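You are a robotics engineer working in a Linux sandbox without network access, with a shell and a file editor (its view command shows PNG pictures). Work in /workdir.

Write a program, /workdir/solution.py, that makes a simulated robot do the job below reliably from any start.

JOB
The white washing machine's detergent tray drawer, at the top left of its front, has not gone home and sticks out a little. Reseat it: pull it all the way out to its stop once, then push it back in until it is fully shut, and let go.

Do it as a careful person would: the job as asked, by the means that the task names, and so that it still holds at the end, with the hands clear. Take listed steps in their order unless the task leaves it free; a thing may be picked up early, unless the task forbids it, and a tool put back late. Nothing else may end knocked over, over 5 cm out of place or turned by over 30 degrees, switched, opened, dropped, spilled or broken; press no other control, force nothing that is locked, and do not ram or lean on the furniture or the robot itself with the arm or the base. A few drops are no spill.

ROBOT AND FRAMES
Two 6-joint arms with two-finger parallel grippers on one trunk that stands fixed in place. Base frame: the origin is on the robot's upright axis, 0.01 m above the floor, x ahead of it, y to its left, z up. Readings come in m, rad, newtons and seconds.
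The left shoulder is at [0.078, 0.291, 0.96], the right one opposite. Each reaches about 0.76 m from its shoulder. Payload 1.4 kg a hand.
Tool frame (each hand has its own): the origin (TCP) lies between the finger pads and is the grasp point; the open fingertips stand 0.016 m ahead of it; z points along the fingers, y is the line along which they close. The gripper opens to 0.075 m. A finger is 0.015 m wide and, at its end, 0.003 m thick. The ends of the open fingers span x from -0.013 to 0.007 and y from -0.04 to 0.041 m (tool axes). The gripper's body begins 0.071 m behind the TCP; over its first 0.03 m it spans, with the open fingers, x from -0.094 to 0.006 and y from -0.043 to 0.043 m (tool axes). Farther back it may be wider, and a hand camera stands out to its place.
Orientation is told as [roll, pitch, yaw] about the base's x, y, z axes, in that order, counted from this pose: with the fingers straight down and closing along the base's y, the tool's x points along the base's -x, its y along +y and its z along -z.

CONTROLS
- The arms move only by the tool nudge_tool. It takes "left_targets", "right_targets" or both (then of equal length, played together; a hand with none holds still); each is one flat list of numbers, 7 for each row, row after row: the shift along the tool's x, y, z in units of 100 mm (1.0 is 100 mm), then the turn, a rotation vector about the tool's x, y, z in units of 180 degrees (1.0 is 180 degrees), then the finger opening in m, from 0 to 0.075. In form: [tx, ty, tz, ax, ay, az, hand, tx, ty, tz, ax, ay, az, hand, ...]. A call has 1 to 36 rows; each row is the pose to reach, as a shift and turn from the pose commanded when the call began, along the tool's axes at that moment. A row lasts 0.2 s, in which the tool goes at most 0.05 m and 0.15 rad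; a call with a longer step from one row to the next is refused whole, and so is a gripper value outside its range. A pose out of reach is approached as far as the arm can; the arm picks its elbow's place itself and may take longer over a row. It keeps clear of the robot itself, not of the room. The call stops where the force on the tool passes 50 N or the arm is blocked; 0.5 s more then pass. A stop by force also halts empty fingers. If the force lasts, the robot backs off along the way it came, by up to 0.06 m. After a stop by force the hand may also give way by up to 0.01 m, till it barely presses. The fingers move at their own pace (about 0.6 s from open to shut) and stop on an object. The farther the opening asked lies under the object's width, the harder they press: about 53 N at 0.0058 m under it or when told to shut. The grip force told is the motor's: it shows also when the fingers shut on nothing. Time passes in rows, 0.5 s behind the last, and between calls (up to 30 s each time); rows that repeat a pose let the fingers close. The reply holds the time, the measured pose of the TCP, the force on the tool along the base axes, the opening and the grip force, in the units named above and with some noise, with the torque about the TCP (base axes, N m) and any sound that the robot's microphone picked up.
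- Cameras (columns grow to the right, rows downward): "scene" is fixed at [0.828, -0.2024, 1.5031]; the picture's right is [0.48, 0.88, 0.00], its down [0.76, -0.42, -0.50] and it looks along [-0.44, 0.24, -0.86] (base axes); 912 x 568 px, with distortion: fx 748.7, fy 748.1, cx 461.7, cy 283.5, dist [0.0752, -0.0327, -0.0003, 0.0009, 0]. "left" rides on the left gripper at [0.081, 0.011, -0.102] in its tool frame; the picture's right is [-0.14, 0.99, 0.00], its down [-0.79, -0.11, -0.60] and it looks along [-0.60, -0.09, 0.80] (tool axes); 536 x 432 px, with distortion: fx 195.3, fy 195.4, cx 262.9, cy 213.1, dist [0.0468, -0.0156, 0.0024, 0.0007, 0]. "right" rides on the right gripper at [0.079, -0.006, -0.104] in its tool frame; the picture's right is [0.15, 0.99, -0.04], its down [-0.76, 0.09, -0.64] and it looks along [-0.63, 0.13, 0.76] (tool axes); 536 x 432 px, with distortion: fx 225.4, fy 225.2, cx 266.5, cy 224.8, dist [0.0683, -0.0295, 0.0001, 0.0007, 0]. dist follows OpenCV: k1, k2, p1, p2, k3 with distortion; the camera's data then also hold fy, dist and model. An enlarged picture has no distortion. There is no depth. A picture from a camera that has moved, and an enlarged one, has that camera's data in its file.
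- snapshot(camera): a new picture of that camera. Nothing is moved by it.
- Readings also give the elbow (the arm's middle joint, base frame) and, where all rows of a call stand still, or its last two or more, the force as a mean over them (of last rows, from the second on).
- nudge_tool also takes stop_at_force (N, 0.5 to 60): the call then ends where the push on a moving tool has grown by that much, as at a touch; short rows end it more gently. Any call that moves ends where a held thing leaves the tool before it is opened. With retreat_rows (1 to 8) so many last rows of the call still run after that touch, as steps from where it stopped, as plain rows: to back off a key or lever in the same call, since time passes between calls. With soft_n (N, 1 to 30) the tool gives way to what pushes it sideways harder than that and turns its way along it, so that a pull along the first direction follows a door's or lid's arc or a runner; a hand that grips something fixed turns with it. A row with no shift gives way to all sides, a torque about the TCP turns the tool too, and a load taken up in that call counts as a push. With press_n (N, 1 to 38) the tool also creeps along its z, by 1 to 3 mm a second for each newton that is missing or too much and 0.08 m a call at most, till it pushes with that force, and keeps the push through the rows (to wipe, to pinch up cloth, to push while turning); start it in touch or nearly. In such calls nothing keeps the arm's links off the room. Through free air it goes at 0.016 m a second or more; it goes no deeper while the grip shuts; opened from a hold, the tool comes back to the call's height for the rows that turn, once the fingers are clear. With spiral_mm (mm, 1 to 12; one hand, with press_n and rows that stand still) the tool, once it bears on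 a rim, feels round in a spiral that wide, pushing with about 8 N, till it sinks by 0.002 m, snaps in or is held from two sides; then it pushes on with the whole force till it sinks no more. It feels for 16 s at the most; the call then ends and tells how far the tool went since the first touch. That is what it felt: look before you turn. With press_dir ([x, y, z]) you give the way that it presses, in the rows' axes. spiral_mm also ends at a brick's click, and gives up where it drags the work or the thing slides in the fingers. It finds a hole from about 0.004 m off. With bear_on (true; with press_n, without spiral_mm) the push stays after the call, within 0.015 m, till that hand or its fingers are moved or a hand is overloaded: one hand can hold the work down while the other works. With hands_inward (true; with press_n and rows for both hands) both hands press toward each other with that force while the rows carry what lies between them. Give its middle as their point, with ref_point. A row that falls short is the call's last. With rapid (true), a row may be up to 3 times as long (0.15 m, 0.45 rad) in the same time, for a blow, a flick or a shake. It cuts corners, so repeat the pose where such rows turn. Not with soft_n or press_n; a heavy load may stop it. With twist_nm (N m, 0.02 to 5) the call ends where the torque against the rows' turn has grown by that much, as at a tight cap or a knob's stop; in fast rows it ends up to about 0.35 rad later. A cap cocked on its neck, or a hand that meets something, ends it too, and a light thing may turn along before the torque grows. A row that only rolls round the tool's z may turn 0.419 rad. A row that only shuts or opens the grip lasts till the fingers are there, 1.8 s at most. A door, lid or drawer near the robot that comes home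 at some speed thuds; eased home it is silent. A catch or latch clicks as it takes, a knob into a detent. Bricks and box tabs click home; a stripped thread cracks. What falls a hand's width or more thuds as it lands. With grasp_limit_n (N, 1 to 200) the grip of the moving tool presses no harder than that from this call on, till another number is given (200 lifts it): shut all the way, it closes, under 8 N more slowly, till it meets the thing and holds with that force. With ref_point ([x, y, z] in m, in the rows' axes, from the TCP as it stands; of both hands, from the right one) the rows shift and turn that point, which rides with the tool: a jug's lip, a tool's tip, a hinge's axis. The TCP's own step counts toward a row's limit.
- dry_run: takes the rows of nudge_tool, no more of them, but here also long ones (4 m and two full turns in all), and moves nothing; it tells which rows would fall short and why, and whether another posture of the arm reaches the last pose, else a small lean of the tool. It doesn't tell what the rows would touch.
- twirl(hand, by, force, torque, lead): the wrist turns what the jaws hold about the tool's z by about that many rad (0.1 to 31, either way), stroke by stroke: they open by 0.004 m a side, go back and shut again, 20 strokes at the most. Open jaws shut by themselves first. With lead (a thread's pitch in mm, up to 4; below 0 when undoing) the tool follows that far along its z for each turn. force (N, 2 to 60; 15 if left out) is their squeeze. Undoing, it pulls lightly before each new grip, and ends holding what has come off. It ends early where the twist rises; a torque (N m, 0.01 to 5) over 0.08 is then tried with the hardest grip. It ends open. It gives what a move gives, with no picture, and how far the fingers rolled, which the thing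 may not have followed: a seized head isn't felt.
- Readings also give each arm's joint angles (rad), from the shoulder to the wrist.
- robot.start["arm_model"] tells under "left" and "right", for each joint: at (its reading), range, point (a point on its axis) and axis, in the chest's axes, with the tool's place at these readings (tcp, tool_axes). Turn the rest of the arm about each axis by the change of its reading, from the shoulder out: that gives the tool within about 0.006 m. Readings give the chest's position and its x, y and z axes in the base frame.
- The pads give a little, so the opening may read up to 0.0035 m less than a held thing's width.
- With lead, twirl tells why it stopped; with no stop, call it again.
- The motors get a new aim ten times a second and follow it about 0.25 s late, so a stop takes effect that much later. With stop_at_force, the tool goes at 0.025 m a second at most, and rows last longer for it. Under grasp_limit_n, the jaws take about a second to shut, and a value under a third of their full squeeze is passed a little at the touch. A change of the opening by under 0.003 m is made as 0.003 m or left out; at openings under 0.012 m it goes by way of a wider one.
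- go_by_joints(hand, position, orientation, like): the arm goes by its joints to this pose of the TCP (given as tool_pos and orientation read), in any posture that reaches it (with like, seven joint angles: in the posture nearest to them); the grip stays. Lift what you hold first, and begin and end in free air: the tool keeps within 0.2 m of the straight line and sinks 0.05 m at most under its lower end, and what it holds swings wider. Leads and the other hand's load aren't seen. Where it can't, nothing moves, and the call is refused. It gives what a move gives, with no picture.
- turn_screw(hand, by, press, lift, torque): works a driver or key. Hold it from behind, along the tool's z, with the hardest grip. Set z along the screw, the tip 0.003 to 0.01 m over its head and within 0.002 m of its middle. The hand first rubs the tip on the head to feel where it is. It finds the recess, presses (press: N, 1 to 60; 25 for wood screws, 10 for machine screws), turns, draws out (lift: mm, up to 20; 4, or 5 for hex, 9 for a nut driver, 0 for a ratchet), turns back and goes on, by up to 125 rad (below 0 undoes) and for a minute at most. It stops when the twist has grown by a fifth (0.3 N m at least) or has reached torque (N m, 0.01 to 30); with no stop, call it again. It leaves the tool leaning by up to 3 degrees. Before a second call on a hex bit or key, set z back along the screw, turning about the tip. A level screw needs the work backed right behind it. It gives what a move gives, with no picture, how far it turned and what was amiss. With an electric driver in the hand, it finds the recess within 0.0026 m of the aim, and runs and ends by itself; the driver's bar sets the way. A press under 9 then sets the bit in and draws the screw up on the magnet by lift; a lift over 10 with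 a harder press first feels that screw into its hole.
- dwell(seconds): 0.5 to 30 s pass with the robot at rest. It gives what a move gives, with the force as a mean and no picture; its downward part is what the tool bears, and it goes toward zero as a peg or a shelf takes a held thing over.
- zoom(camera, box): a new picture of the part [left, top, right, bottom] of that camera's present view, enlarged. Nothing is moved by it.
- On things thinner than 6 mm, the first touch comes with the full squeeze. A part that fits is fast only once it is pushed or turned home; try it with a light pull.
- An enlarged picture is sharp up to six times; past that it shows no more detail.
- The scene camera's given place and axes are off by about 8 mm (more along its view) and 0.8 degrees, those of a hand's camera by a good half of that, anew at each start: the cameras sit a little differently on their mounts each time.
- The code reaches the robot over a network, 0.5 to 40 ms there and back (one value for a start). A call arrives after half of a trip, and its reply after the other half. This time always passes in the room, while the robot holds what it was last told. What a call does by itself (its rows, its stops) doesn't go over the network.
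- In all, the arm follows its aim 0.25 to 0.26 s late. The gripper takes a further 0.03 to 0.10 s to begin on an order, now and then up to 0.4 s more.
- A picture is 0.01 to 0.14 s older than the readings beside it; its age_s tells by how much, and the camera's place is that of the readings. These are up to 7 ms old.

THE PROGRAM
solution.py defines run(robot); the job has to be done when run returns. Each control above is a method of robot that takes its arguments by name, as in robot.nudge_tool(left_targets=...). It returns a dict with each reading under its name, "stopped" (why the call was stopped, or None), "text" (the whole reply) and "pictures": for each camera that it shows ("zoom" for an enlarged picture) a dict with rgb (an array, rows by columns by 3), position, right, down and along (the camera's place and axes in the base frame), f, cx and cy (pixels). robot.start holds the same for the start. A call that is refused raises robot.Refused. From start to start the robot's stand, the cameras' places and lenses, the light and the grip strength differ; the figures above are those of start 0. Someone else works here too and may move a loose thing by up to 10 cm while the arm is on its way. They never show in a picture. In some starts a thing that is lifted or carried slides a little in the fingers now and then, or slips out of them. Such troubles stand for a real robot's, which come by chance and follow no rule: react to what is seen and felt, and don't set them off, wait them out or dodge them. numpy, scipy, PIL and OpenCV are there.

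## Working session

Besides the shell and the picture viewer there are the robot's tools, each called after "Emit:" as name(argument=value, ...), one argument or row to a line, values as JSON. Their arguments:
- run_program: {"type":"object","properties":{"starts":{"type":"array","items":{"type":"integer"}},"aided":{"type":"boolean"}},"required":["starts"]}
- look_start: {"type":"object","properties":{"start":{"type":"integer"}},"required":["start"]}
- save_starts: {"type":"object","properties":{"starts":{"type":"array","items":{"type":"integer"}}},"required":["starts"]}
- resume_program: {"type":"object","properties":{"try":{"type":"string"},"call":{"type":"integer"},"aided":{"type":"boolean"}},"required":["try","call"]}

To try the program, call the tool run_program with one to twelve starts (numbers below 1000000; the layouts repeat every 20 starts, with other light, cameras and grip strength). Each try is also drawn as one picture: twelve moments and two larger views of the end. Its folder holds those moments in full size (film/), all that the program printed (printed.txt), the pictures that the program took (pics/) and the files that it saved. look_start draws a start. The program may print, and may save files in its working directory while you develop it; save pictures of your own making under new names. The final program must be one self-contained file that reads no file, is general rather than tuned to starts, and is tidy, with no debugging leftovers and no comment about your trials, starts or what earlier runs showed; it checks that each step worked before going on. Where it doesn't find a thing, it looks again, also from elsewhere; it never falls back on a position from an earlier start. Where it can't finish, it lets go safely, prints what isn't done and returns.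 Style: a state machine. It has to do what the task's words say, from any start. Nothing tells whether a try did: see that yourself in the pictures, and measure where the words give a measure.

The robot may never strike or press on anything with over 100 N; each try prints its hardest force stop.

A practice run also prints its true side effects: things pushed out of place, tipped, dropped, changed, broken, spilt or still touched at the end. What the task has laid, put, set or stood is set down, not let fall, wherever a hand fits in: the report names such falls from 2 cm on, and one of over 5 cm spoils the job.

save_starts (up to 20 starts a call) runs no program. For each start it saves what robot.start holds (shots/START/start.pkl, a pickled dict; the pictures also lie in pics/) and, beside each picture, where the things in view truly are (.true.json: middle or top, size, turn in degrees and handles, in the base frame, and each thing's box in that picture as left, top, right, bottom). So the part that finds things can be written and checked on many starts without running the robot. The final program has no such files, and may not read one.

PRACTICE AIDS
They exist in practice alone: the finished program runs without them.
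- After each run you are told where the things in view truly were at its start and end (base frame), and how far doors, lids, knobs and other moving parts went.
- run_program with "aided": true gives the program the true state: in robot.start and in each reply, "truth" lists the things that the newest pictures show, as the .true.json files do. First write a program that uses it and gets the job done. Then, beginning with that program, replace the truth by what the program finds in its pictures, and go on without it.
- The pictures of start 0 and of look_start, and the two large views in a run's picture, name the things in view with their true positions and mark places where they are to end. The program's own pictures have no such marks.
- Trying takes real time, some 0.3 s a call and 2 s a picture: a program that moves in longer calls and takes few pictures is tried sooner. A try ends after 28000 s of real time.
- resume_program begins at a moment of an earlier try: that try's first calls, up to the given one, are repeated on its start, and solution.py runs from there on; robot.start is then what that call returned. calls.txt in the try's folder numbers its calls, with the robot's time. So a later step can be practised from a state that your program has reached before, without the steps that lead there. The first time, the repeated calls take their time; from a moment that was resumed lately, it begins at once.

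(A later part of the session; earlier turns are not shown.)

```bash
cd /workdir && sed -n '1,45p' main.py && sed -n '/^class State/,$p' main.py
```

```text
"""Reseat the washing machine's detergent drawer: out to its stop once, then fully shut.

The right hand does the job and its camera does the seeing. The room's straight edges tell how
the hand is truly turned, the lettering on the drawer's front serves as a range mark, and the
grip ridge under it is pinched from above and below. Both ends of the travel are found by feel.

"Room axes" are (into the machine, to the left, up). A "spot" is where the lettering shows when
the front is seen square on: (right, down, length), each divided by the distance to the front.
"""
from enum import Enum, auto

import cv2
import numpy as np
from scipy.ndimage import gaussian_filter, label
from scipy.optimize import least_squares
from scipy.signal import find_peaks
from scipy.spatial.transform import Rotation

UP = np.array([0.0, 0.0, 1.0])
FINGERS_DOWN = np.diag([-1.0, 1.0, -1.0])
TIP_AHEAD = 0.016           # fingertips ahead of the TCP
TIP_THICKNESS = 0.004       # of a finger just behind its end
ROW_SECONDS = 0.2
MOST_ROWS = 34              # moving rows in a call; two more let the arm settle

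LOOKOUT = np.array([0.30, 0.04, -0.03])     # TCP from the shoulder's upright axis, when looking around
LOOKOUT_HEADING, LOOKOUT_PITCH = 0.45, 0.55
LOOKS = ((0.0, 0.0), (0.35, 0.0), (-0.35, 0.0),             # (swing about the shoulder, drop)
         (0.15, 0.08), (-0.15, 0.08), (0.5, 0.08), (-0.7, 0.04))

PRINT_PIXELS = 160          # length of the lettering in its stored picture
PRINT_SHAPE = (48, 184)

OPENING = 0.028             # of the fingers on their way to the ridge
TIP_OVER_RIDGE = 0.005      # where the upper fingertip meets the front to grip
HELD_GAPS = (0.008, 0.021)  # finger gaps that mean the ridge is held
LEAST_STROKE, MOST_STROKE = 0.07, 0.25      # how much farther out than it was found the drawer comes
LEAST_SEATING, MOST_SEATING = 0.006, 0.06   # how much deeper than it was found it goes
STROKE = 0.04               # slid in one call
PULL_TOUCH, PUSH_TOUCH = 7.0, 11.0          # rises of force that end a stroke
STOP_FORCE = 8.0            # over the sliding force, to tell the outer stop
SEAT_FORCE = 25.0           # the least with which the drawer is pressed home
SEAT_GIVE = 45e-6           # m per N: a drawer that gives more than this still rides on its catch
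MOST_LOAD = 42.0            # more than any catch or stiff runner takes

class State(Enum):
    SEARCH = auto()
    SURVEY = auto()
    REACH = auto()
    GRIP = auto()
    PULL = auto()
    PUSH = auto()
    RELEASE = auto()
    CHECK = auto()
    WITHDRAW = auto()
    END = auto()


class Feel(Enum):
    SLIDES = auto()
    FIRM = auto()
    LOST = auto()


class Unable(Exception):
    """The job can't go on; the text tells why."""


class Reseat:
    """The state machine. Each state's method does its step, checks it and returns the next state."""

    MOST_VISITS = {State.SEARCH: 2 * len(LOOKS), State.SURVEY: 5, State.REACH: 9}

    def __init__(self, robot):
        self.robot = robot
        self.arm = Arm(robot)
        self.visits = dict.fromkeys(State, 0)
        self.drawer = None
        self.grip_axes = None
        self.tip_sightings = []
        self.found_at = None        # the lettering's place before the drawer was touched
        self.slipped_at = None      # how far out the drawer stood when it last pulled free of the grip
        self.seated_at = None       # and when it had just been pressed home
        self.sliding_force = 6.0
        self.missed_grips = 0
        self.pulled_out = False
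        self.shut = False

    def run(self):
        state = State.SEARCH
        while state is not State.END:
            self.visits[state] += 1
            try:
                if self.visits[state] > self.MOST_VISITS.get(state, np.inf):
                    raise Unable(f"the step '{state.name.lower()}' failed again and again")
                state = getattr(self, state.name.lower())()
            except (Unable, self.robot.Refused, ValueError, cv2.error) as reason:
                print(f"Giving up: {reason}")
                state = State.END if state is State.WITHDRAW else State.WITHDRAW
        if not self.pulled_out:
            print("Not done: the drawer has not been pulled out to its stop.")
        if not self.shut:
            print("Not done: the drawer has not been shut.")
        else:
            print("Done: the drawer was pulled out to its stop and is shut.")

    # States

    def search(self):
        """Look for lettering with a grip ridge under it; each visit looks from another place."""
        arm = self.arm
        swing, drop = LOOKS[(self.visits[State.SEARCH] - 1) % len(LOOKS)]
        arm.go(arm.shoulder() + turn(swing * UP) @ LOOKOUT - drop * UP,
               hand_axes(LOOKOUT_HEADING + swing, LOOKOUT_PITCH), opening=OPENING)
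        view = arm.view()
        edges = straight_edges(view)
        if len(edges) < 10:
            return State.SEARCH
        rooms = turn(np.outer(np.arange(4) * np.pi / 2, UP)) @ find_room(edges)
        facing = rooms[:, 0] @ view.axes @ view.mount[:, 2]
        for room in rooms[np.argsort(-facing)[:2]]:
            for spot in print_candidates(view, room)[:4]:
                enlarged = arm.enlarge(view, room, spot)
                lettering = read_print(enlarged, room, spot)
                if lettering is not None:
                    self.drawer = self.take_range(enlarged, edges, room, *lettering)
                    return State.SEARCH if self.drawer is None else State.SURVEY
        return State.SEARCH

    def survey(self):
        """Come nearer in the grip's attitude and measure the front, the ridge and the fingertips."""
        arm, drawer = self.arm, self.drawer
        self.choose_attitude(nearest=-0.16, farthest=0.04)
        views, ridges = [], []
        for clearance, height in ((0.15, 0.025), (0.11, 0.015), (0.075, 0.01), (0.045, 0.01)):
            arm.go(self.tcp_for(clearance, height), self.grip_axes)
            view = arm.view()
            spot = drawer.sight(view, slack=0.25)
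            if spot is None:
                return State.SEARCH
            views.append((view, spot))
            if 0.06 < clearance < 0.13:
                ridges.append((arm.enlarge(view, drawer.room, spot), spot))
            if len(views) == 3:
                drawer.triangulate(views, heading_doubt=0.03)
        edges = np.vstack([straight_edges(view) for view, _ in views])
        drawer.room = fit_room(edges, drawer.room, doubt=0.03)
        sightings = self.track_again(views)
        if len(sightings) < 3 or drawer.triangulate(sightings, heading_doubt=0.1) > 0.004:
            return State.SEARCH
        ridges = [find_ridge(view, drawer.room, spot, drawer.print_length)
                  for view, spot in self.track_again(ridges) + sightings[1:3]]
        ridges = [ridge for ridge in ridges if ridge is not None]
        if not ridges:
            return State.SEARCH
        drawer.ridge = np.array([0, ridges[0][1], np.median([ridge[2] for ridge in ridges])])
        tips = (find_fingertips(view) for view, _ in views)
        self.tip_sightings += [tip for tip in tips if tip is not None]
        if self.found_at is None:
            self.found_at = drawer.middle.copy()
        return State.REACH if self.seated_at is None else State.CHECK

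    def reach(self):
        """Steer by the camera till the upper fingertip rests on the front, just over the ridge."""
        arm, drawer = self.arm, self.drawer
        free_force, free_place = self.push_along(drawer.inward), self.drawn()
        for _ in range(40):
            ahead, left, up = self.tip_to_front(TIP_OVER_RIDGE)
            if ahead < 0.012 and abs(up) > 0.006:
                return State.RELEASE
            # The joints' friction lifts the hand as it advances, so the height is set right first.
            step = np.clip(0.4 * ahead, 0.003, 0.008) if abs(up) < max(0.003, ahead - 0.022) else 0.002
            arm.shift(drawer.level @ [step, left * (ahead > 0.015), 0.7 * up], speed=0.03)
            if not self.look():
                return State.RELEASE
            left_over = self.tip_to_front(TIP_OVER_RIDGE)[0]
            if left_over > 0.018:
                free_force, free_place = max(self.push_along(drawer.inward), 2), self.drawn()
            elif self.push_along(drawer.inward) > free_force + 6 or self.drawn() < free_place - 0.003:
                return State.GRIP if left_over < 0.009 else State.RELEASE
            elif left_over < -0.006 or (left_over < 0.005 and ahead - left_over < 0.5 * step):
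                return State.GRIP
        return State.RELEASE

    def grip(self):
        """Pinch the ridge, following up so that the slanted upper finger stays at the front."""
        arm, inward = self.arm, self.drawer.inward
        arm.shift(inward * 0.001 * (2 + self.missed_grips), opening=0.02)
        arm.shift(inward * 0.001, opening=0.0)
        if self.holding():
            return State.PUSH if self.pulled_out else State.PULL
        self.missed_grips += 1
        return State.RELEASE

    def pull(self):
        """Draw the drawer out till it stands firm against a pull."""
        if self.slide(-self.drawer.inward) is Feel.LOST:
            return State.RELEASE
        if self.drawn() < LEAST_STROKE:
            raise Unable(f"the drawer sticks after {self.drawn():.3f} m")
        self.pulled_out = True
        print(f"The drawer met its stop after {self.drawn():.3f} m.")
        return State.PUSH

    def push(self):
        """Slide the drawer back by its ridge and press it through its catch."""
        self.arm.heard = ""
        if self.slide(self.drawer.inward) is Feel.FIRM:
            self.ease_off(self.drawer.inward)
            self.look()
            self.seated_at = self.drawn()
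        return State.RELEASE

    def release(self):
        """Let go, back away and see where the drawer stands."""
        self.let_go(0.045)
        if not self.look():
            return State.SEARCH
        if not self.pulled_out and self.drawn() > LEAST_STROKE:
            # Pulling free of the grip twice at the same place also shows the stop.
            self.pulled_out = self.slipped_at is not None and abs(self.drawn() - self.slipped_at) < 0.004
            self.slipped_at = self.drawn()
        return State.REACH if self.seated_at is None else State.CHECK

    def check(self):
        """See that the drawer stands deeper than it was found, and has stayed where it was pressed."""
        if self.drawn() > min(self.seated_at + 0.0025, -LEAST_SEATING):
            self.seated_at = None
            return State.REACH
        self.shut = True
        print(f"The drawer is home, {-self.drawn():.3f} m deeper than it was found.")
        return State.WITHDRAW

    def withdraw(self):
        """Take the hand well clear of the machine."""
        if self.found_at is not None:
            if self.tip_to_front(0.0)[0] < 0.025:
                self.let_go(0.03)
            clearance = self.tip_to_front(0.0)[0]
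            self.arm.shift(self.drawer.level @ [min(clearance - 0.14, 0), 0, 0.04], opening=OPENING)
        return State.END

    # Seeing

    def take_range(self, first, edges, room, spot, pattern):
        """Step toward the lettering, whose growth tells its distance; a Drawer if it is on one."""
        arm = self.arm
        sight = unit([1, -spot[0], -spot[1]]) @ room
        arm.shift(0.09 * sight, touch=25)
        view = arm.view()
        rooms = turn(np.outer(np.arange(4) * np.pi / 2, UP)) @ find_room(np.vstack([edges, straight_edges(view)]))
        room = rooms[np.argmax(rooms[:, 0] @ room[0])]
        ahead, left, up = room @ sight
        lettering = read_print(first, room, np.array([-left / ahead, -up / ahead, spot[2]]))
        if lettering is None:
            return None
        spot, pattern = lettering
        guess = spot * [1, 1, 1.25]
        second = arm.enlarge(view, room, guess)
        nearer = track_print(second, room, pattern, guess, slack=0.2)
        if nearer is None:
            return None
        drawer = Drawer(room, pattern)
        drawer.triangulate([(first, spot), (second, nearer)], heading_doubt=0.01)
        if not 0.03 < drawer.print_length < 0.18 or np.linalg.norm(drawer.middle - arm.shoulder()) > 0.9:
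            return None
        drawer.ridge = find_ridge(second, room, nearer, drawer.print_length)
        return None if drawer.ridge is None else drawer

    def track_again(self, sightings):
        """The same (view, spot) pairs under the latest room axes."""
        drawer = self.drawer
        again = [(view, track_print(view, drawer.room, drawer.pattern, spot, 0.1)) for view, spot in sightings]
        return [(view, spot) for view, spot in again if spot is not None]

    def look(self):
        """Refresh the drawer's place from a new picture; False if it doesn't show in two."""
        return any(self.drawer.sight(self.arm.view()) is not None for _ in range(2))

    # Geometry

    def choose_attitude(self, nearest, farthest):
        """Take the flattest, squarest grip with which the arm can follow the ridge that far."""
        drawer = self.drawer
        ridge = drawer.middle + drawer.level @ drawer.ridge + (self.drawn() - TIP_AHEAD) * drawer.inward
        choices = [(heading, pitch) for heading in (0, -8, 8, -16) for pitch in range(14, 33, 3)]
        least = np.inf
        for heading, pitch in sorted(choices, key=lambda choice: choice[1] + 0.6 * abs(choice[0])):
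            axes = drawer.room.T @ hand_axes(np.radians(heading), np.radians(pitch))
            short = max(self.arm.shortfall(ridge + depth * drawer.inward, axes) for depth in (nearest, farthest))
            if short < least - 0.001:
                least, self.grip_axes = short, axes
            if short < 0.001:
                return

    def drawn(self):
        """How much farther out the drawer stands than it was found."""
        return 0.0 if self.found_at is None else (self.found_at - self.drawer.middle) @ self.drawer.inward

    def tcp_for(self, clearance, height, axes=None):
        """The TCP's place that puts the upper fingertip so far before the front and over the ridge."""
        drawer = self.drawer
        axes = self.grip_axes if axes is None else axes
        between = np.median(self.tip_sightings, axis=0) if self.tip_sightings else [0, 0, TIP_AHEAD]
        tip = drawer.room @ axes @ (between - np.array([0, self.arm.gap / 2, 0]))
        return drawer.middle + drawer.level @ (drawer.ridge + [-clearance, 0, height] - tip)

    def tip_to_front(self, height):
        """The way, in room axes, from the upper fingertip to the front at that height over the ridge."""
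        return self.drawer.level.T @ (self.tcp_for(0.0, height, self.arm.axes) - self.arm.tcp)

    # Feeling

    def holding(self):
        return HELD_GAPS[0] < self.arm.gap < HELD_GAPS[1]

    def push_along(self, way):
        return -self.arm.force @ way

    def slide(self, way):
        """Move the held drawer that way till it stands firm or the ridge is lost."""
        arm, drawer = self.arm, self.drawer
        hold = drawer.middle - arm.tcp
        touch, at_end = (PULL_TOUCH, self.at_stop) if way @ drawer.inward < 0 else (PUSH_TOUCH, self.at_seat)
        feel, halted = Feel.SLIDES, True
        while feel is Feel.SLIDES:
            if not -MOST_SEATING < self.drawn() < MOST_STROKE:
                raise Unable("what is held moves farther than the drawer can")
            if halted:
                feel, halted = self.lean(way, at_end), False
            else:
                halted = self.stroke(way, touch)
            drawer.middle = arm.tcp + hold
        return feel

    def stroke(self, way, touch):
        """Slide on slowly; True if something held the hand up or the ridge left it."""
        arm = self.arm
        start = arm.tcp
        arm.shift(way * STROKE, speed=0.008, touch=touch)
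        return (bool(arm.stopped) or not self.holding() or (arm.tcp - start) @ way < STROKE - 0.004
                or self.push_along(way) > self.sliding_force + 4)

    def lean(self, way, at_end):
        """Build up force in small steps till the end is felt, the hand moves on or the ridge is lost."""
        arm = self.arm
        start = arm.tcp
        trace = []
        for _ in range(30):
            if not self.holding():
                break
            trace.append((self.push_along(way), (arm.tcp - start) @ way))
            spare = MOST_LOAD - np.linalg.norm(arm.force)
            if spare <= 0 or at_end(trace):
                return Feel.FIRM
            if trace[-1][1] > 0.008 and trace[-1][0] < trace[-2][0] + 2:
                self.sliding_force = trace[-1][0]
                return Feel.SLIDES
            arm.shift(way * np.clip(spare * 0.0001, 0.001, 0.003), speed=0.003)
            if (arm.stopped or arm.fell_short) and trace[-1][0] > SEAT_FORCE:
                return Feel.FIRM
        return Feel.LOST

    def at_stop(self, trace):
        """Whether a trace of (force, advance) ends at the outer stop, and not on a stiff runner."""
        return self.drawn() > LEAST_STROKE and trace[-1][0] >= self.sliding_force + STOP_FORCE

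    def at_seat(self, trace):
        """Whether a trace of (force, advance) ends past the catch: heard to, or giving no more."""
        force, advance = trace[-1]
        unyielding = any(force / 2 <= less <= force - 7 and advance - before < SEAT_GIVE * (force - less)
                         for less, before in trace)
        return force >= SEAT_FORCE and (unyielding or "thud" in self.arm.heard or "click" in self.arm.heard)

    def ease_off(self, way):
        """Take the commanded pose back till the hand hardly pushes that way any more."""
        for _ in range(15):
            excess = self.push_along(way) - 4
            if excess < 0:
                return
            self.arm.shift(-way * np.clip(excess * 0.0002, 0.001, 0.004), speed=0.03)

    def let_go(self, clearance):
        """Unload the hand, open it and back straight away from the front."""
        arm, inward = self.arm, self.drawer.inward
        if self.holding():
            self.ease_off(-inward)
            self.ease_off(inward)
            arm.shift(opening=arm.gap + 0.006)
            arm.shift(-0.004 * inward, opening=OPENING)
        arm.shift(inward * min(self.tip_to_front(0.0)[0] - clearance, -0.015), speed=0.04)
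        arm.shift(opening=OPENING)


def run(robot):
    Reseat(robot).run()
```

```bash
cd /workdir && ls && cat main.py
```

```text
base_explore.py
cam.py
data.py
dev.txt
devlog.py
faults.py
feas.py
kin.py
m.png
m2.png
m_left.png
m_right.png
m_scene.png
main.py
main_v1.py
main_v2.py
mont.py
pics
runs
seat.py
shots
solution.py
start0
summ.py
t1.py
t2.py
t3.py
t4.py
tmp_ends.png
vis.py
"""Reseat the washing machine's detergent drawer: out to its stop once, then fully shut.

The right hand does the job and its camera does the seeing. The room's straight edges tell how
the hand is truly turned, the lettering on the drawer's front serves as a range mark, and the
grip ridge under it is pinched from above and below. Both ends of the travel are found by feel.

"Room axes" are (into the machine, to the left, up). A "spot" is where the lettering shows when
the front is seen square on: (right, down, length), each divided by the distance to the front.
"""
from enum import Enum, auto

import cv2
import numpy as np
from scipy.ndimage import gaussian_filter, label
from scipy.optimize import least_squares
from scipy.signal import find_peaks
from scipy.spatial.transform import Rotation

UP = np.array([0.0, 0.0, 1.0])
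FINGERS_DOWN = np.diag([-1.0, 1.0, -1.0])
TIP_AHEAD = 0.016           # fingertips ahead of the TCP
TIP_THICKNESS = 0.004       # of a finger just behind its end
ROW_SECONDS = 0.2
MOST_ROWS = 34              # moving rows in a call; two more let the arm settle

LOOKOUT = np.array([0.30, 0.04, -0.03])     # TCP from the shoulder's upright axis, when looking around
LOOKOUT_HEADING, LOOKOUT_PITCH = 0.45, 0.55
LOOKS = ((0.0, 0.0), (0.35, 0.0), (-0.35, 0.0),             # (swing about the shoulder, drop)
         (0.15, 0.08), (-0.15, 0.08), (0.5, 0.08), (-0.7, 0.04))

PRINT_PIXELS = 160          # length of the lettering in its stored picture
PRINT_SHAPE = (48, 184)

OPENING = 0.028             # of the fingers on their way to the ridge
TIP_OVER_RIDGE = 0.005      # where the upper fingertip meets the front to grip
HELD_GAPS = (0.008, 0.021)  # finger gaps that mean the ridge is held
LEAST_STROKE, MOST_STROKE = 0.07, 0.25      # how much farther out than it was found the drawer comes
LEAST_SEATING, MOST_SEATING = 0.006, 0.06   # how much deeper than it was found it goes
STROKE = 0.04               # slid in one call
PULL_TOUCH, PUSH_TOUCH = 7.0, 11.0          # rises of force that end a stroke
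STOP_FORCE = 8.0            # over the sliding force, to tell the outer stop
SEAT_FORCE = 25.0           # the least with which the drawer is pressed home
SEAT_GIVE = 45e-6           # m per N: a drawer that gives more than this still rides on its catch
MOST_LOAD = 42.0            # more than any catch or stiff runner takes


def unit(v):
    v = np.asarray(v, float)
    return v / np.linalg.norm(v, axis=-1, keepdims=True)


def turn(vector):
    return Rotation.from_rotvec(vector).as_matrix()


def turn_vector(matrix):
    return Rotation.from_matrix(matrix).as_rotvec()


class View:
    """A hand camera picture, with the camera's place in the tool frame."""

    def __init__(self, picture, tcp, axes, gap):
        self.tcp, self.axes, self.gap = tcp, axes, gap
        self.gray = np.asarray(picture["rgb"], np.float32).mean(axis=2)
        self.focal = np.array([picture["f"], picture.get("fy", picture["f"])], float)
        self.centre = np.array([picture["cx"], picture["cy"]], float)
        self.dist = np.asarray(picture.get("dist", np.zeros(5)), float)
        camera = np.array([picture["right"], picture["down"], picture["along"]], float).T
        self.mount = Rotation.from_matrix(axes.T @ camera).as_matrix()
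        self.eye = axes.T @ (np.asarray(picture["position"], float) - tcp)

    def rays(self, pixels):
        """Directions in the tool frame for pixels."""
        flat = (np.asarray(pixels, float).reshape(-1, 1, 2) - self.centre) / self.focal
        flat = cv2.undistortPoints(flat, np.eye(3), self.dist).reshape(-1, 2)
        return unit(np.c_[flat, np.ones(len(flat))] @ self.mount.T)

    def pixels(self, rays):
        """Pixels for directions in the tool frame; far outside for those the lens can't see."""
        local = np.asarray(rays, float) @ self.mount
        depth = np.maximum(local[..., 2], 1e-6)
        x, y = local[..., 0] / depth, local[..., 1] / depth
        k1, k2, p1, p2, k3 = self.dist
        r2 = np.minimum(x * x + y * y, 3.0)
        gain = 1 + r2 * (k1 + r2 * (k2 + r2 * k3))
        bent = np.stack([x * gain + 2 * p1 * x * y + p2 * (r2 + 2 * x * x),
                         y * gain + p1 * (r2 + 2 * y * y) + 2 * p2 * x * y], axis=-1)
        return np.where((x * x + y * y < 25)[..., None], bent * self.focal + self.centre, -1e4)

    def gripper_mask(self):
        """True where the hand itself may be in the picture."""
        half = self.gap / 2
        hull = [[x, side * (half + wide), z] for side in (-1, 1) for x, wide, z in
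                ((0.008, 0.01, 0.024), (0.01, 0.035, -0.045), (-0.01, 0.055, -0.075), (-0.05, 0.06, -0.14))]
        outline = cv2.convexHull(self.pixels(np.array(hull) - self.eye).astype(np.int32))
        return cv2.fillConvexPoly(np.zeros(self.gray.shape, np.uint8), outline, 1) > 0


def straight_edges(view):
    """The room's straight edges: normals of their planes of sight (base axes), scaled by length."""
    lifted = (255 * np.sqrt(view.gray / 255)).astype(np.uint8)
    lifted = cv2.createCLAHE(3.0, (4, 4)).apply(cv2.GaussianBlur(lifted, (0, 0), 0.7))
    found = cv2.createLineSegmentDetector().detect(lifted)[0]
    ends = np.zeros((0, 2, 2)) if found is None else found.reshape(-1, 2, 2)
    middle = np.clip(ends.mean(axis=1).astype(int), 0, np.array(view.gray.shape[::-1]) - 1)
    keep = ~view.gripper_mask()[middle[:, 1], middle[:, 0]]
    keep &= np.linalg.norm(ends[:, 0] - ends[:, 1], axis=1) > 14
    keep &= np.linalg.norm((ends - view.centre) / view.focal, axis=2).max(axis=1) < 1.6
    if not keep.any():
        return np.zeros((0, 3))
    return np.cross(view.rays(ends[keep, 0]), view.rays(ends[keep, 1])) @ view.axes.T


def fit_room(edges, guess, doubt):
    """Refine the turn from read base axes to room axes, so that the edges run along the latter."""
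    normals, lengths = unit(edges), np.linalg.norm(edges, axis=1)
    spread = np.hypot(0.003, 0.0012 / lengths)
    change = np.zeros(3)
    for gate in (0.04, 0.025, 0.012):
        misses = np.abs(normals @ (turn(change) @ guess).T)
        along = misses.argmin(axis=1)
        used = np.flatnonzero(misses.min(axis=1) < gate + spread)

        def residuals(x):
            miss = (normals @ (turn(x) @ guess).T)[used, along[used]] / spread[used]
            return np.r_[miss / (1 + miss ** 2 / 4) ** 0.25, x / doubt]

        change = least_squares(residuals, change, x_scale=0.01).x
    return turn(change) @ guess


def find_room(edges):
    """The turn from read base axes to axes that are upright and square to the furniture."""
    normals, lengths = unit(edges), np.linalg.norm(edges, axis=1)
    tilts = np.radians(np.arange(-9, 9.1, 1.5))
    leans = turn([[a, b, 0] for a in tilts for b in tilts])
    yaws = turn(np.radians(np.arange(0, 90, 1.0))[:, None] * UP)
    trials = (yaws[:, None] @ leans[None]).reshape(-1, 3, 3)
    misses = np.abs(trials @ normals.T).min(axis=1)
    best = trials[np.argmax(np.exp(-(misses / 0.02) ** 2) @ lengths)]
    return fit_room(edges, best, 0.1)


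def sight_lines(centre, step, shape):
    """Room directions (ahead, left, up) of a grid on the front, given in tangents (right, down)."""
    rows, columns = np.indices(shape, float)
    right = centre[0] + (columns - (shape[1] - 1) / 2) * step
    down = centre[1] + (rows - (shape[0] - 1) / 2) * step
    return np.stack([np.ones(shape), -right, -down], axis=-1)


def flatten(view, room, centre, step, shape):
    """The furniture's front as if seen square on, and where it shows clear of the hand."""
    pixels = view.pixels(sight_lines(centre, step, shape) @ room @ view.axes).astype(np.float32)
    middle = pixels[shape[0] // 2, shape[1] // 2:shape[1] // 2 + 2]
    density = float(np.clip(np.linalg.norm(middle[1] - middle[0]), 0.1, 4))
    source = cv2.GaussianBlur(view.gray, (0, 0), 0.4 * density) if density > 1.2 else view.gray
    flat = cv2.remap(source, pixels, None, cv2.INTER_CUBIC, borderMode=cv2.BORDER_REPLICATE)
    clear = cv2.remap((~view.gripper_mask()).astype(np.uint8), pixels, None, cv2.INTER_NEAREST) > 0
    return np.maximum(flat, 1), clear, density


def ink(flat, size):
    """How much darker thin marks are than the ground they lie on, and that ground."""
    smooth = cv2.GaussianBlur(flat, (0, 0), 1.0)
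    ground = cv2.morphologyEx(smooth, cv2.MORPH_CLOSE, np.ones((size, size), np.uint8))
    return 1 - smooth / ground, ground


def level_marks(flat, clear, size, darkness):
    """Boxes of dark, level streaks that stand alone on a light, plain ground; the likeliest first."""
    dark, ground = ink(flat, size)
    marks = cv2.morphologyEx((dark > darkness).astype(np.uint8), cv2.MORPH_CLOSE,
                             np.ones((3, size // 2 | 1), np.uint8))
    light = np.median(flat[clear]) if clear.any() else 255
    found = []
    for x, y, w, h, _ in cv2.connectedComponentsWithStats(marks)[2][1:]:
        rim = max(4, w // 8)
        if w < 1.5 * size or not 2.5 < w / h < 14 or min(x, y) < rim:
            continue
        around = np.s_[y - rim:y + h + rim, x - rim:x + w + rim]
        ring = np.ones(dark[around].shape, bool)
        ring[rim - 1:rim + h + 1, rim - 1:rim + w + 1] = False
        low, middle, high = np.percentile(ground[around][ring], [5, 50, 95])
        if clear[y:y + h, x - 2:x + w + 2].all() and low > 0.55 * high and middle > 0.8 * light:
            contrast = dark[y:y + h, x:x + w].mean() - 2 * dark[around][ring].mean()
            found.append((contrast * middle * low / high, (x, y, w, h)))
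    return [box for _, box in sorted(found, reverse=True)], dark


def box_spot(box, centre, step, shape):
    """A box of a flattened picture as a spot: right, down and length, in tangents."""
    x, y, w, h = box
    return np.array([centre[0] + (x + (w - shape[1]) / 2) * step,
                     centre[1] + (y + (h - shape[0]) / 2) * step, w * step])


def print_candidates(view, room):
    """Spots in a wide picture that may be a line of print."""
    grid = (0.0, 0.4), 1 / 350, (640, 900)
    flat, clear, _ = flatten(view, room, *grid)
    return [box_spot(box, *grid) for box in level_marks(flat, clear, 15, 0.09)[0]]


def read_print(view, room, spot):
    """If lettering shows at the spot: its exact spot and a picture of its ink, else None."""
    grid = spot[:2], spot[2] / 240, (160, 440)
    flat, clear, _ = flatten(view, room, *grid)
    boxes, dark = level_marks(flat, clear, 51, 0.15)
    for x, y, w, h in boxes:
        line = dark[y + h // 2:y + h * 3 // 4 + 1, x:x + w].mean(axis=0)
        strokes = len(find_peaks(line, prominence=0.25 * line.max())[0])
        if w > 150 and strokes >= 7:
            spot = box_spot((x, y, w, h), *grid)
            flat = flatten(view, room, spot[:2], spot[2] / PRINT_PIXELS, PRINT_SHAPE)[0]
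            return spot, ink(flat, 21)[0]
    return None


def track_print(view, room, pattern, spot, slack):
    """The spot of the known lettering near where it is expected, else None."""
    step, shape = spot[2] / PRINT_PIXELS, (300, 480)
    flat, _, density = flatten(view, room, spot[:2], step, shape)
    dark, ground = ink(flat, 27)
    level = np.median(ground[shape[0] // 2 - 30:shape[0] // 2 + 30, shape[1] // 2 - 60:shape[1] // 2 + 60])
    light = cv2.erode((ground > 0.45 * level).astype(np.uint8), np.ones((9, 9), np.uint8))
    pattern = cv2.GaussianBlur(pattern, (0, 0), 0.6 / min(density, 1))
    best = (-1, None)
    for scale in np.exp(np.arange(-slack, slack + 1e-6, 0.02)):
        sized = cv2.resize(pattern, None, fx=scale, fy=scale)
        _, score, _, corner = cv2.minMaxLoc(cv2.matchTemplate(dark, sized, cv2.TM_CCOEFF_NORMED))
        if score > best[0]:
            best = (score, np.float32([[scale, 0, corner[0]], [0, scale, corner[1]]]))
    try:
        score, warp = cv2.findTransformECC(pattern, dark, best[1], cv2.MOTION_AFFINE,
                                           (cv2.TERM_CRITERIA_COUNT | cv2.TERM_CRITERIA_EPS, 60, 1e-6), light, 5)
    except cv2.error:
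        return None
    if score < 0.9 or abs(warp[1, 1] / warp[0, 0] - 1) > 0.3:
        return None
    middle = warp @ [(PRINT_SHAPE[1] - 1) / 2, (PRINT_SHAPE[0] - 1) / 2, 1]
    return np.r_[spot[:2] + (middle - (np.array(shape[::-1]) - 1) / 2) * step, spot[2] * warp[0, 0]]


def find_ridge(view, room, spot, print_length):
    """The grip ridge under the print: the middle of the line where its top meets the front,
    from the print's middle (room axes). None if no such light bar shows."""
    cell, shape, below = 0.0005, (180, 440), 0.068
    tangent = spot[2] / print_length
    flat, clear, _ = flatten(view, room, spot[:2] + [0, below * tangent], cell * tangent, shape)
    slope = gaussian_filter(np.log(flat), (2, 4), order=(1, 0)) * clear
    columns = np.s_[shape[1] // 2 - 60:shape[1] // 2 + 60]
    profile = slope[:, columns].sum(axis=1) / np.maximum(clear[:, columns].sum(axis=1), 30)
    noise = np.median(np.abs(profile))
    for top in find_peaks(profile[:-30], height=max(0.45 * profile.max(), 4 * noise))[0]:
        bottom = top + 14 + int(np.argmin(profile[top + 14:top + 42]))
        runs, _ = label(slope[max(top - 2, 0):top + 3].max(axis=0) > 0.35 * profile[top])
        run = np.flatnonzero(runs == 1 + np.argmax(np.bincount(runs)[1:]))
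        if profile[bottom] < -0.25 * profile[top] and 0.04 < len(run) * cell < 0.16:
            right = (run.mean() - (shape[1] - 1) / 2) * cell
            down = below + (top - (shape[0] - 1) / 2) * cell
            return np.array([0, -right, -down])
    return None


def find_fingertips(view):
    """The point between the fingertips in the tool frame as this camera sees it, else None."""
    cell, size = 0.0002, 400
    sight = np.array([0, 0, TIP_AHEAD]) - view.eye
    across = np.array([0.0, 1.0, 0.0])
    outward = unit(np.cross(across, sight))
    rows, columns = (np.indices((size, size)) - (size - 1) / 2) * cell
    pixels = view.pixels(sight + rows[..., None] * outward + columns[..., None] * across)
    flat = cv2.remap(view.gray, pixels.astype(np.float32), None, cv2.INTER_LINEAR,
                     borderMode=cv2.BORDER_REPLICATE)
    flat = cv2.GaussianBlur(flat, (0, 0), 1.5)
    near = np.abs(rows) < 0.018
    finger, ground = np.percentile(flat[near], [3, 60])
    for share in (0.35, 0.28, 0.22, 0.16, 0.1):
        parts, count = label((flat < finger + share * (ground - finger)) & near)
        tips = []
        for part in (parts == k for k in range(1, count + 1)):
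            end = part & (rows > rows[part].max() - 0.0015)
            shank = part & (rows > rows[part].max() - 0.008)
            if rows[part].min() < -0.017 and 20e-6 < shank.sum() * cell ** 2 < 60e-6:
                tips.append((rows[part].max(), columns[end].mean(), shank.sum()))
< truncated lines 319-514 >
...    self.pulled_out = False
        self.shut = False

    def run(self):
        state = State.SEARCH
        while state is not State.END:
            self.visits[state] += 1
            try:
                if self.visits[state] > self.MOST_VISITS.get(state, np.inf):
                    raise Unable(f"the step '{state.name.lower()}' failed again and again")
                state = getattr(self, state.name.lower())()
            except (Unable, self.robot.Refused, ValueError, cv2.error) as reason:
                print(f"Giving up: {reason}")
                state = State.END if state is State.WITHDRAW else State.WITHDRAW
        if not self.pulled_out:
            print("Not done: the drawer has not been pulled out to its stop.")
        if not self.shut:
            print("Not done: the drawer has not been shut.")
        else:
            print("Done: the drawer was pulled out to its stop and is shut.")

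    # States

    def search(self):
        """Look for lettering with a grip ridge under it; each visit looks from another place."""
        arm = self.arm
        swing, drop = LOOKS[(self.visits[State.SEARCH] - 1) % len(LOOKS)]
        arm.go(arm.shoulder() + turn(swing * UP) @ LOOKOUT - drop * UP,
               hand_axes(LOOKOUT_HEADING + swing, LOOKOUT_PITCH), opening=OPENING)
        view = arm.view()
        edges = straight_edges(view)
        if len(edges) < 10:
            return State.SEARCH
        rooms = turn(np.outer(np.arange(4) * np.pi / 2, UP)) @ find_room(edges)
        facing = rooms[:, 0] @ view.axes @ view.mount[:, 2]
        for room in rooms[np.argsort(-facing)[:2]]:
            for spot in print_candidates(view, room)[:4]:
                enlarged = arm.enlarge(view, room, spot)
                lettering = read_print(enlarged, room, spot)
                if lettering is not None:
                    self.drawer = self.take_range(enlarged, edges, room, *lettering)
                    return State.SEARCH if self.drawer is None else State.SURVEY
        return State.SEARCH

    def survey(self):
        """Come nearer in the grip's attitude and measure the front, the ridge and the fingertips."""
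        arm, drawer = self.arm, self.drawer
        self.choose_attitude(nearest=-0.16, farthest=0.04)
        views, ridges = [], []
        for clearance, height in ((0.15, 0.025), (0.11, 0.015), (0.075, 0.01), (0.045, 0.01)):
            arm.go(self.tcp_for(clearance, height), self.grip_axes)
            view = arm.view()
            spot = drawer.sight(view, slack=0.25)
            if spot is None:
                return State.SEARCH
            views.append((view, spot))
            if 0.06 < clearance < 0.13:
                ridges.append((arm.enlarge(view, drawer.room, spot), spot))
            if len(views) == 3:
                drawer.triangulate(views, heading_doubt=0.03)
        edges = np.vstack([straight_edges(view) for view, _ in views])
        drawer.room = fit_room(edges, drawer.room, doubt=0.03)
        sightings = self.track_again(views)
        if len(sightings) < 3 or drawer.triangulate(sightings, heading_doubt=0.1) > 0.004:
            return State.SEARCH
        ridges = [find_ridge(view, drawer.room, spot, drawer.print_length)
                  for view, spot in self.track_again(ridges) + sightings[1:3]]
        ridges = [ridge for ridge in ridges if ridge is not None]
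        if not ridges:
            return State.SEARCH
        drawer.ridge = np.array([0, ridges[0][1], np.median([ridge[2] for ridge in ridges])])
        tips = (find_fingertips(view) for view, _ in views)
        self.tip_sightings += [tip for tip in tips if tip is not None]
        if self.found_at is None:
            self.found_at = drawer.middle.copy()
        return State.REACH if self.seated_at is None else State.CHECK

    def reach(self):
        """Steer by the camera till the upper fingertip rests on the front, just over the ridge."""
        arm, drawer = self.arm, self.drawer
        free_force, free_place = self.push_along(drawer.inward), self.drawn()
        for _ in range(40):
            ahead, left, up = self.tip_to_front(TIP_OVER_RIDGE)
            if ahead < 0.012 and abs(up) > 0.006:
                return State.RELEASE
            # The joints' friction lifts the hand as it advances, so the height is set right first.
            step = np.clip(0.4 * ahead, 0.003, 0.008) if abs(up) < max(0.003, ahead - 0.022) else 0.002
            arm.shift(drawer.level @ [step, left * (ahead > 0.015), 0.7 * up], speed=0.03)
            if not self.look():
                return State.RELEASE
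            left_over = self.tip_to_front(TIP_OVER_RIDGE)[0]
            if left_over > 0.018:
                free_force, free_place = max(self.push_along(drawer.inward), 2), self.drawn()
            elif self.push_along(drawer.inward) > free_force + 6 or self.drawn() < free_place - 0.003:
                return State.GRIP if left_over < 0.009 else State.RELEASE
            elif left_over < -0.006 or (left_over < 0.005 and ahead - left_over < 0.5 * step):
                return State.GRIP
        return State.RELEASE

    def grip(self):
        """Pinch the ridge, following up so that the slanted upper finger stays at the front."""
        arm, inward = self.arm, self.drawer.inward
        arm.shift(inward * 0.001 * (2 + self.missed_grips), opening=0.02)
        arm.shift(inward * 0.001, opening=0.0)
        if self.holding():
            return State.PUSH if self.pulled_out else State.PULL
        self.missed_grips += 1
        return State.RELEASE

    def pull(self):
        """Draw the drawer out till it stands firm against a pull."""
        if self.slide(-self.drawer.inward) is Feel.LOST:
            return State.RELEASE
        if self.drawn() < LEAST_STROKE:
            raise Unable(f"the drawer sticks after {self.drawn():.3f} m")
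        self.pulled_out = True
        print(f"The drawer met its stop after {self.drawn():.3f} m.")
        return State.PUSH

    def push(self):
        """Slide the drawer back by its ridge and press it through its catch."""
        self.arm.heard = ""
        if self.slide(self.drawer.inward) is Feel.FIRM:
            self.ease_off(self.drawer.inward)
            self.look()
            self.seated_at = self.drawn()
        return State.RELEASE

    def release(self):
        """Let go, back away and see where the drawer stands."""
        self.let_go(0.045)
        if not self.look():
            return State.SEARCH
        if not self.pulled_out and self.drawn() > LEAST_STROKE:
            # Pulling free of the grip twice at the same place also shows the stop.
            self.pulled_out = self.slipped_at is not None and abs(self.drawn() - self.slipped_at) < 0.004
            self.slipped_at = self.drawn()
        return State.REACH if self.seated_at is None else State.CHECK

    def check(self):
        """See that the drawer stands deeper than it was found, and has stayed where it was pressed."""
        if self.drawn() > min(self.seated_at + 0.0025, -LEAST_SEATING):
            self.seated_at = None
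            return State.REACH
        self.shut = True
        print(f"The drawer is home, {-self.drawn():.3f} m deeper than it was found.")
        return State.WITHDRAW

    def withdraw(self):
        """Take the hand well clear of the machine."""
        if self.found_at is not None:
            if self.tip_to_front(0.0)[0] < 0.025:
                self.let_go(0.03)
            clearance = self.tip_to_front(0.0)[0]
            self.arm.shift(self.drawer.level @ [min(clearance - 0.14, 0), 0, 0.04], opening=OPENING)
        return State.END

    # Seeing

    def take_range(self, first, edges, room, spot, pattern):
        """Step toward the lettering, whose growth tells its distance; a Drawer if it is on one."""
        arm = self.arm
        sight = unit([1, -spot[0], -spot[1]]) @ room
        arm.shift(0.09 * sight, touch=25)
        view = arm.view()
        rooms = turn(np.outer(np.arange(4) * np.pi / 2, UP)) @ find_room(np.vstack([edges, straight_edges(view)]))
        room = rooms[np.argmax(rooms[:, 0] @ room[0])]
        ahead, left, up = room @ sight
        lettering = read_print(first, room, np.array([-left / ahead, -up / ahead, spot[2]]))
        if lettering is None:
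            return None
        spot, pattern = lettering
        guess = spot * [1, 1, 1.25]
        second = arm.enlarge(view, room, guess)
        nearer = track_print(second, room, pattern, guess, slack=0.2)
        if nearer is None:
            return None
        drawer = Drawer(room, pattern)
        drawer.triangulate([(first, spot), (second, nearer)], heading_doubt=0.01)
        if not 0.03 < drawer.print_length < 0.18 or np.linalg.norm(drawer.middle - arm.shoulder()) > 0.9:
            return None
        drawer.ridge = find_ridge(second, room, nearer, drawer.print_length)
        return None if drawer.ridge is None else drawer

    def track_again(self, sightings):
        """The same (view, spot) pairs under the latest room axes."""
        drawer = self.drawer
        again = [(view, track_print(view, drawer.room, drawer.pattern, spot, 0.1)) for view, spot in sightings]
        return [(view, spot) for view, spot in again if spot is not None]

    def look(self):
        """Refresh the drawer's place from a new picture; False if it doesn't show in two."""
        return any(self.drawer.sight(self.arm.view()) is not None for _ in range(2))

    # Geometry

    def choose_attitude(self, nearest, farthest):
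        """Take the flattest, squarest grip with which the arm can follow the ridge that far."""
        drawer = self.drawer
        ridge = drawer.middle + drawer.level @ drawer.ridge + (self.drawn() - TIP_AHEAD) * drawer.inward
        choices = [(heading, pitch) for heading in (0, -8, 8, -16) for pitch in range(14, 33, 3)]
        least = np.inf
        for heading, pitch in sorted(choices, key=lambda choice: choice[1] + 0.6 * abs(choice[0])):
            axes = drawer.room.T @ hand_axes(np.radians(heading), np.radians(pitch))
            short = max(self.arm.shortfall(ridge + depth * drawer.inward, axes) for depth in (nearest, farthest))
            if short < least - 0.001:
                least, self.grip_axes = short, axes
            if short < 0.001:
                return

    def drawn(self):
        """How much farther out the drawer stands than it was found."""
        return 0.0 if self.found_at is None else (self.found_at - self.drawer.middle) @ self.drawer.inward

    def tcp_for(self, clearance, height, axes=None):
        """The TCP's place that puts the upper fingertip so far before the front and over the ridge."""
        drawer = self.drawer
        axes = self.grip_axes if axes is None else axes
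        between = np.median(self.tip_sightings, axis=0) if self.tip_sightings else [0, 0, TIP_AHEAD]
        tip = drawer.room @ axes @ (between - np.array([0, self.arm.gap / 2, 0]))
        return drawer.middle + drawer.level @ (drawer.ridge + [-clearance, 0, height] - tip)

    def tip_to_front(self, height):
        """The way, in room axes, from the upper fingertip to the front at that height over the ridge."""
        return self.drawer.level.T @ (self.tcp_for(0.0, height, self.arm.axes) - self.arm.tcp)

    # Feeling

    def holding(self):
        return HELD_GAPS[0] < self.arm.gap < HELD_GAPS[1]

    def push_along(self, way):
        return -self.arm.force @ way

    def slide(self, way):
        """Move the held drawer that way till it stands firm or the ridge is lost."""
        arm, drawer = self.arm, self.drawer
        hold = drawer.middle - arm.tcp
        touch, at_end = (PULL_TOUCH, self.at_stop) if way @ drawer.inward < 0 else (PUSH_TOUCH, self.at_seat)
        feel, halted = Feel.SLIDES, True
        while feel is Feel.SLIDES:
            if not -MOST_SEATING < self.drawn() < MOST_STROKE:
                raise Unable("what is held moves farther than the drawer can")
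            if halted:
                feel, halted = self.lean(way, at_end), False
            else:
                halted = self.stroke(way, touch)
            drawer.middle = arm.tcp + hold
        return feel

    def stroke(self, way, touch):
        """Slide on slowly; True if something held the hand up or the ridge left it."""
        arm = self.arm
        start = arm.tcp
        arm.shift(way * STROKE, speed=0.008, touch=touch)
        return (bool(arm.stopped) or not self.holding() or (arm.tcp - start) @ way < STROKE - 0.004
                or self.push_along(way) > self.sliding_force + 4)

    def lean(self, way, at_end):
        """Build up force in small steps till the end is felt, the hand moves on or the ridge is lost."""
        arm = self.arm
        start = arm.tcp
        trace = []
        for _ in range(30):
            if not self.holding():
                break
            trace.append((self.push_along(way), (arm.tcp - start) @ way))
            spare = MOST_LOAD - np.linalg.norm(arm.force)
            if spare <= 0 or at_end(trace):
                return Feel.FIRM
            if trace[-1][1] > 0.008 and trace[-1][0] < trace[-2][0] + 2:
                self.sliding_force = trace[-1][0]
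                return Feel.SLIDES
            arm.shift(way * np.clip(spare * 0.0001, 0.001, 0.003), speed=0.003)
            if (arm.stopped or arm.fell_short) and trace[-1][0] > SEAT_FORCE:
                return Feel.FIRM
        return Feel.LOST

    def at_stop(self, trace):
        """Whether a trace of (force, advance) ends at the outer stop, and not on a stiff runner."""
        return self.drawn() > LEAST_STROKE and trace[-1][0] >= self.sliding_force + STOP_FORCE

    def at_seat(self, trace):
        """Whether a trace of (force, advance) ends past the catch: heard to, or giving no more."""
        force, advance = trace[-1]
        unyielding = any(force / 2 <= less <= force - 7 and advance - before < SEAT_GIVE * (force - less)
                         for less, before in trace)
        return force >= SEAT_FORCE and (unyielding or "thud" in self.arm.heard or "click" in self.arm.heard)

    def ease_off(self, way):
        """Take the commanded pose back till the hand hardly pushes that way any more."""
        for _ in range(15):
            excess = self.push_along(way) - 4
            if excess < 0:
                return
            self.arm.shift(-way * np.clip(excess * 0.0002, 0.001, 0.004), speed=0.03)

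    def let_go(self, clearance):
        """Unload the hand, open it and back straight away from the front."""
        arm, inward = self.arm, self.drawer.inward
        if self.holding():
            self.ease_off(-inward)
            self.ease_off(inward)
            arm.shift(opening=arm.gap + 0.006)
            arm.shift(-0.004 * inward, opening=OPENING)
        arm.shift(inward * min(self.tip_to_front(0.0)[0] - clearance, -0.015), speed=0.04)
        arm.shift(opening=OPENING)


def run(robot):
    Reseat(robot).run()
```

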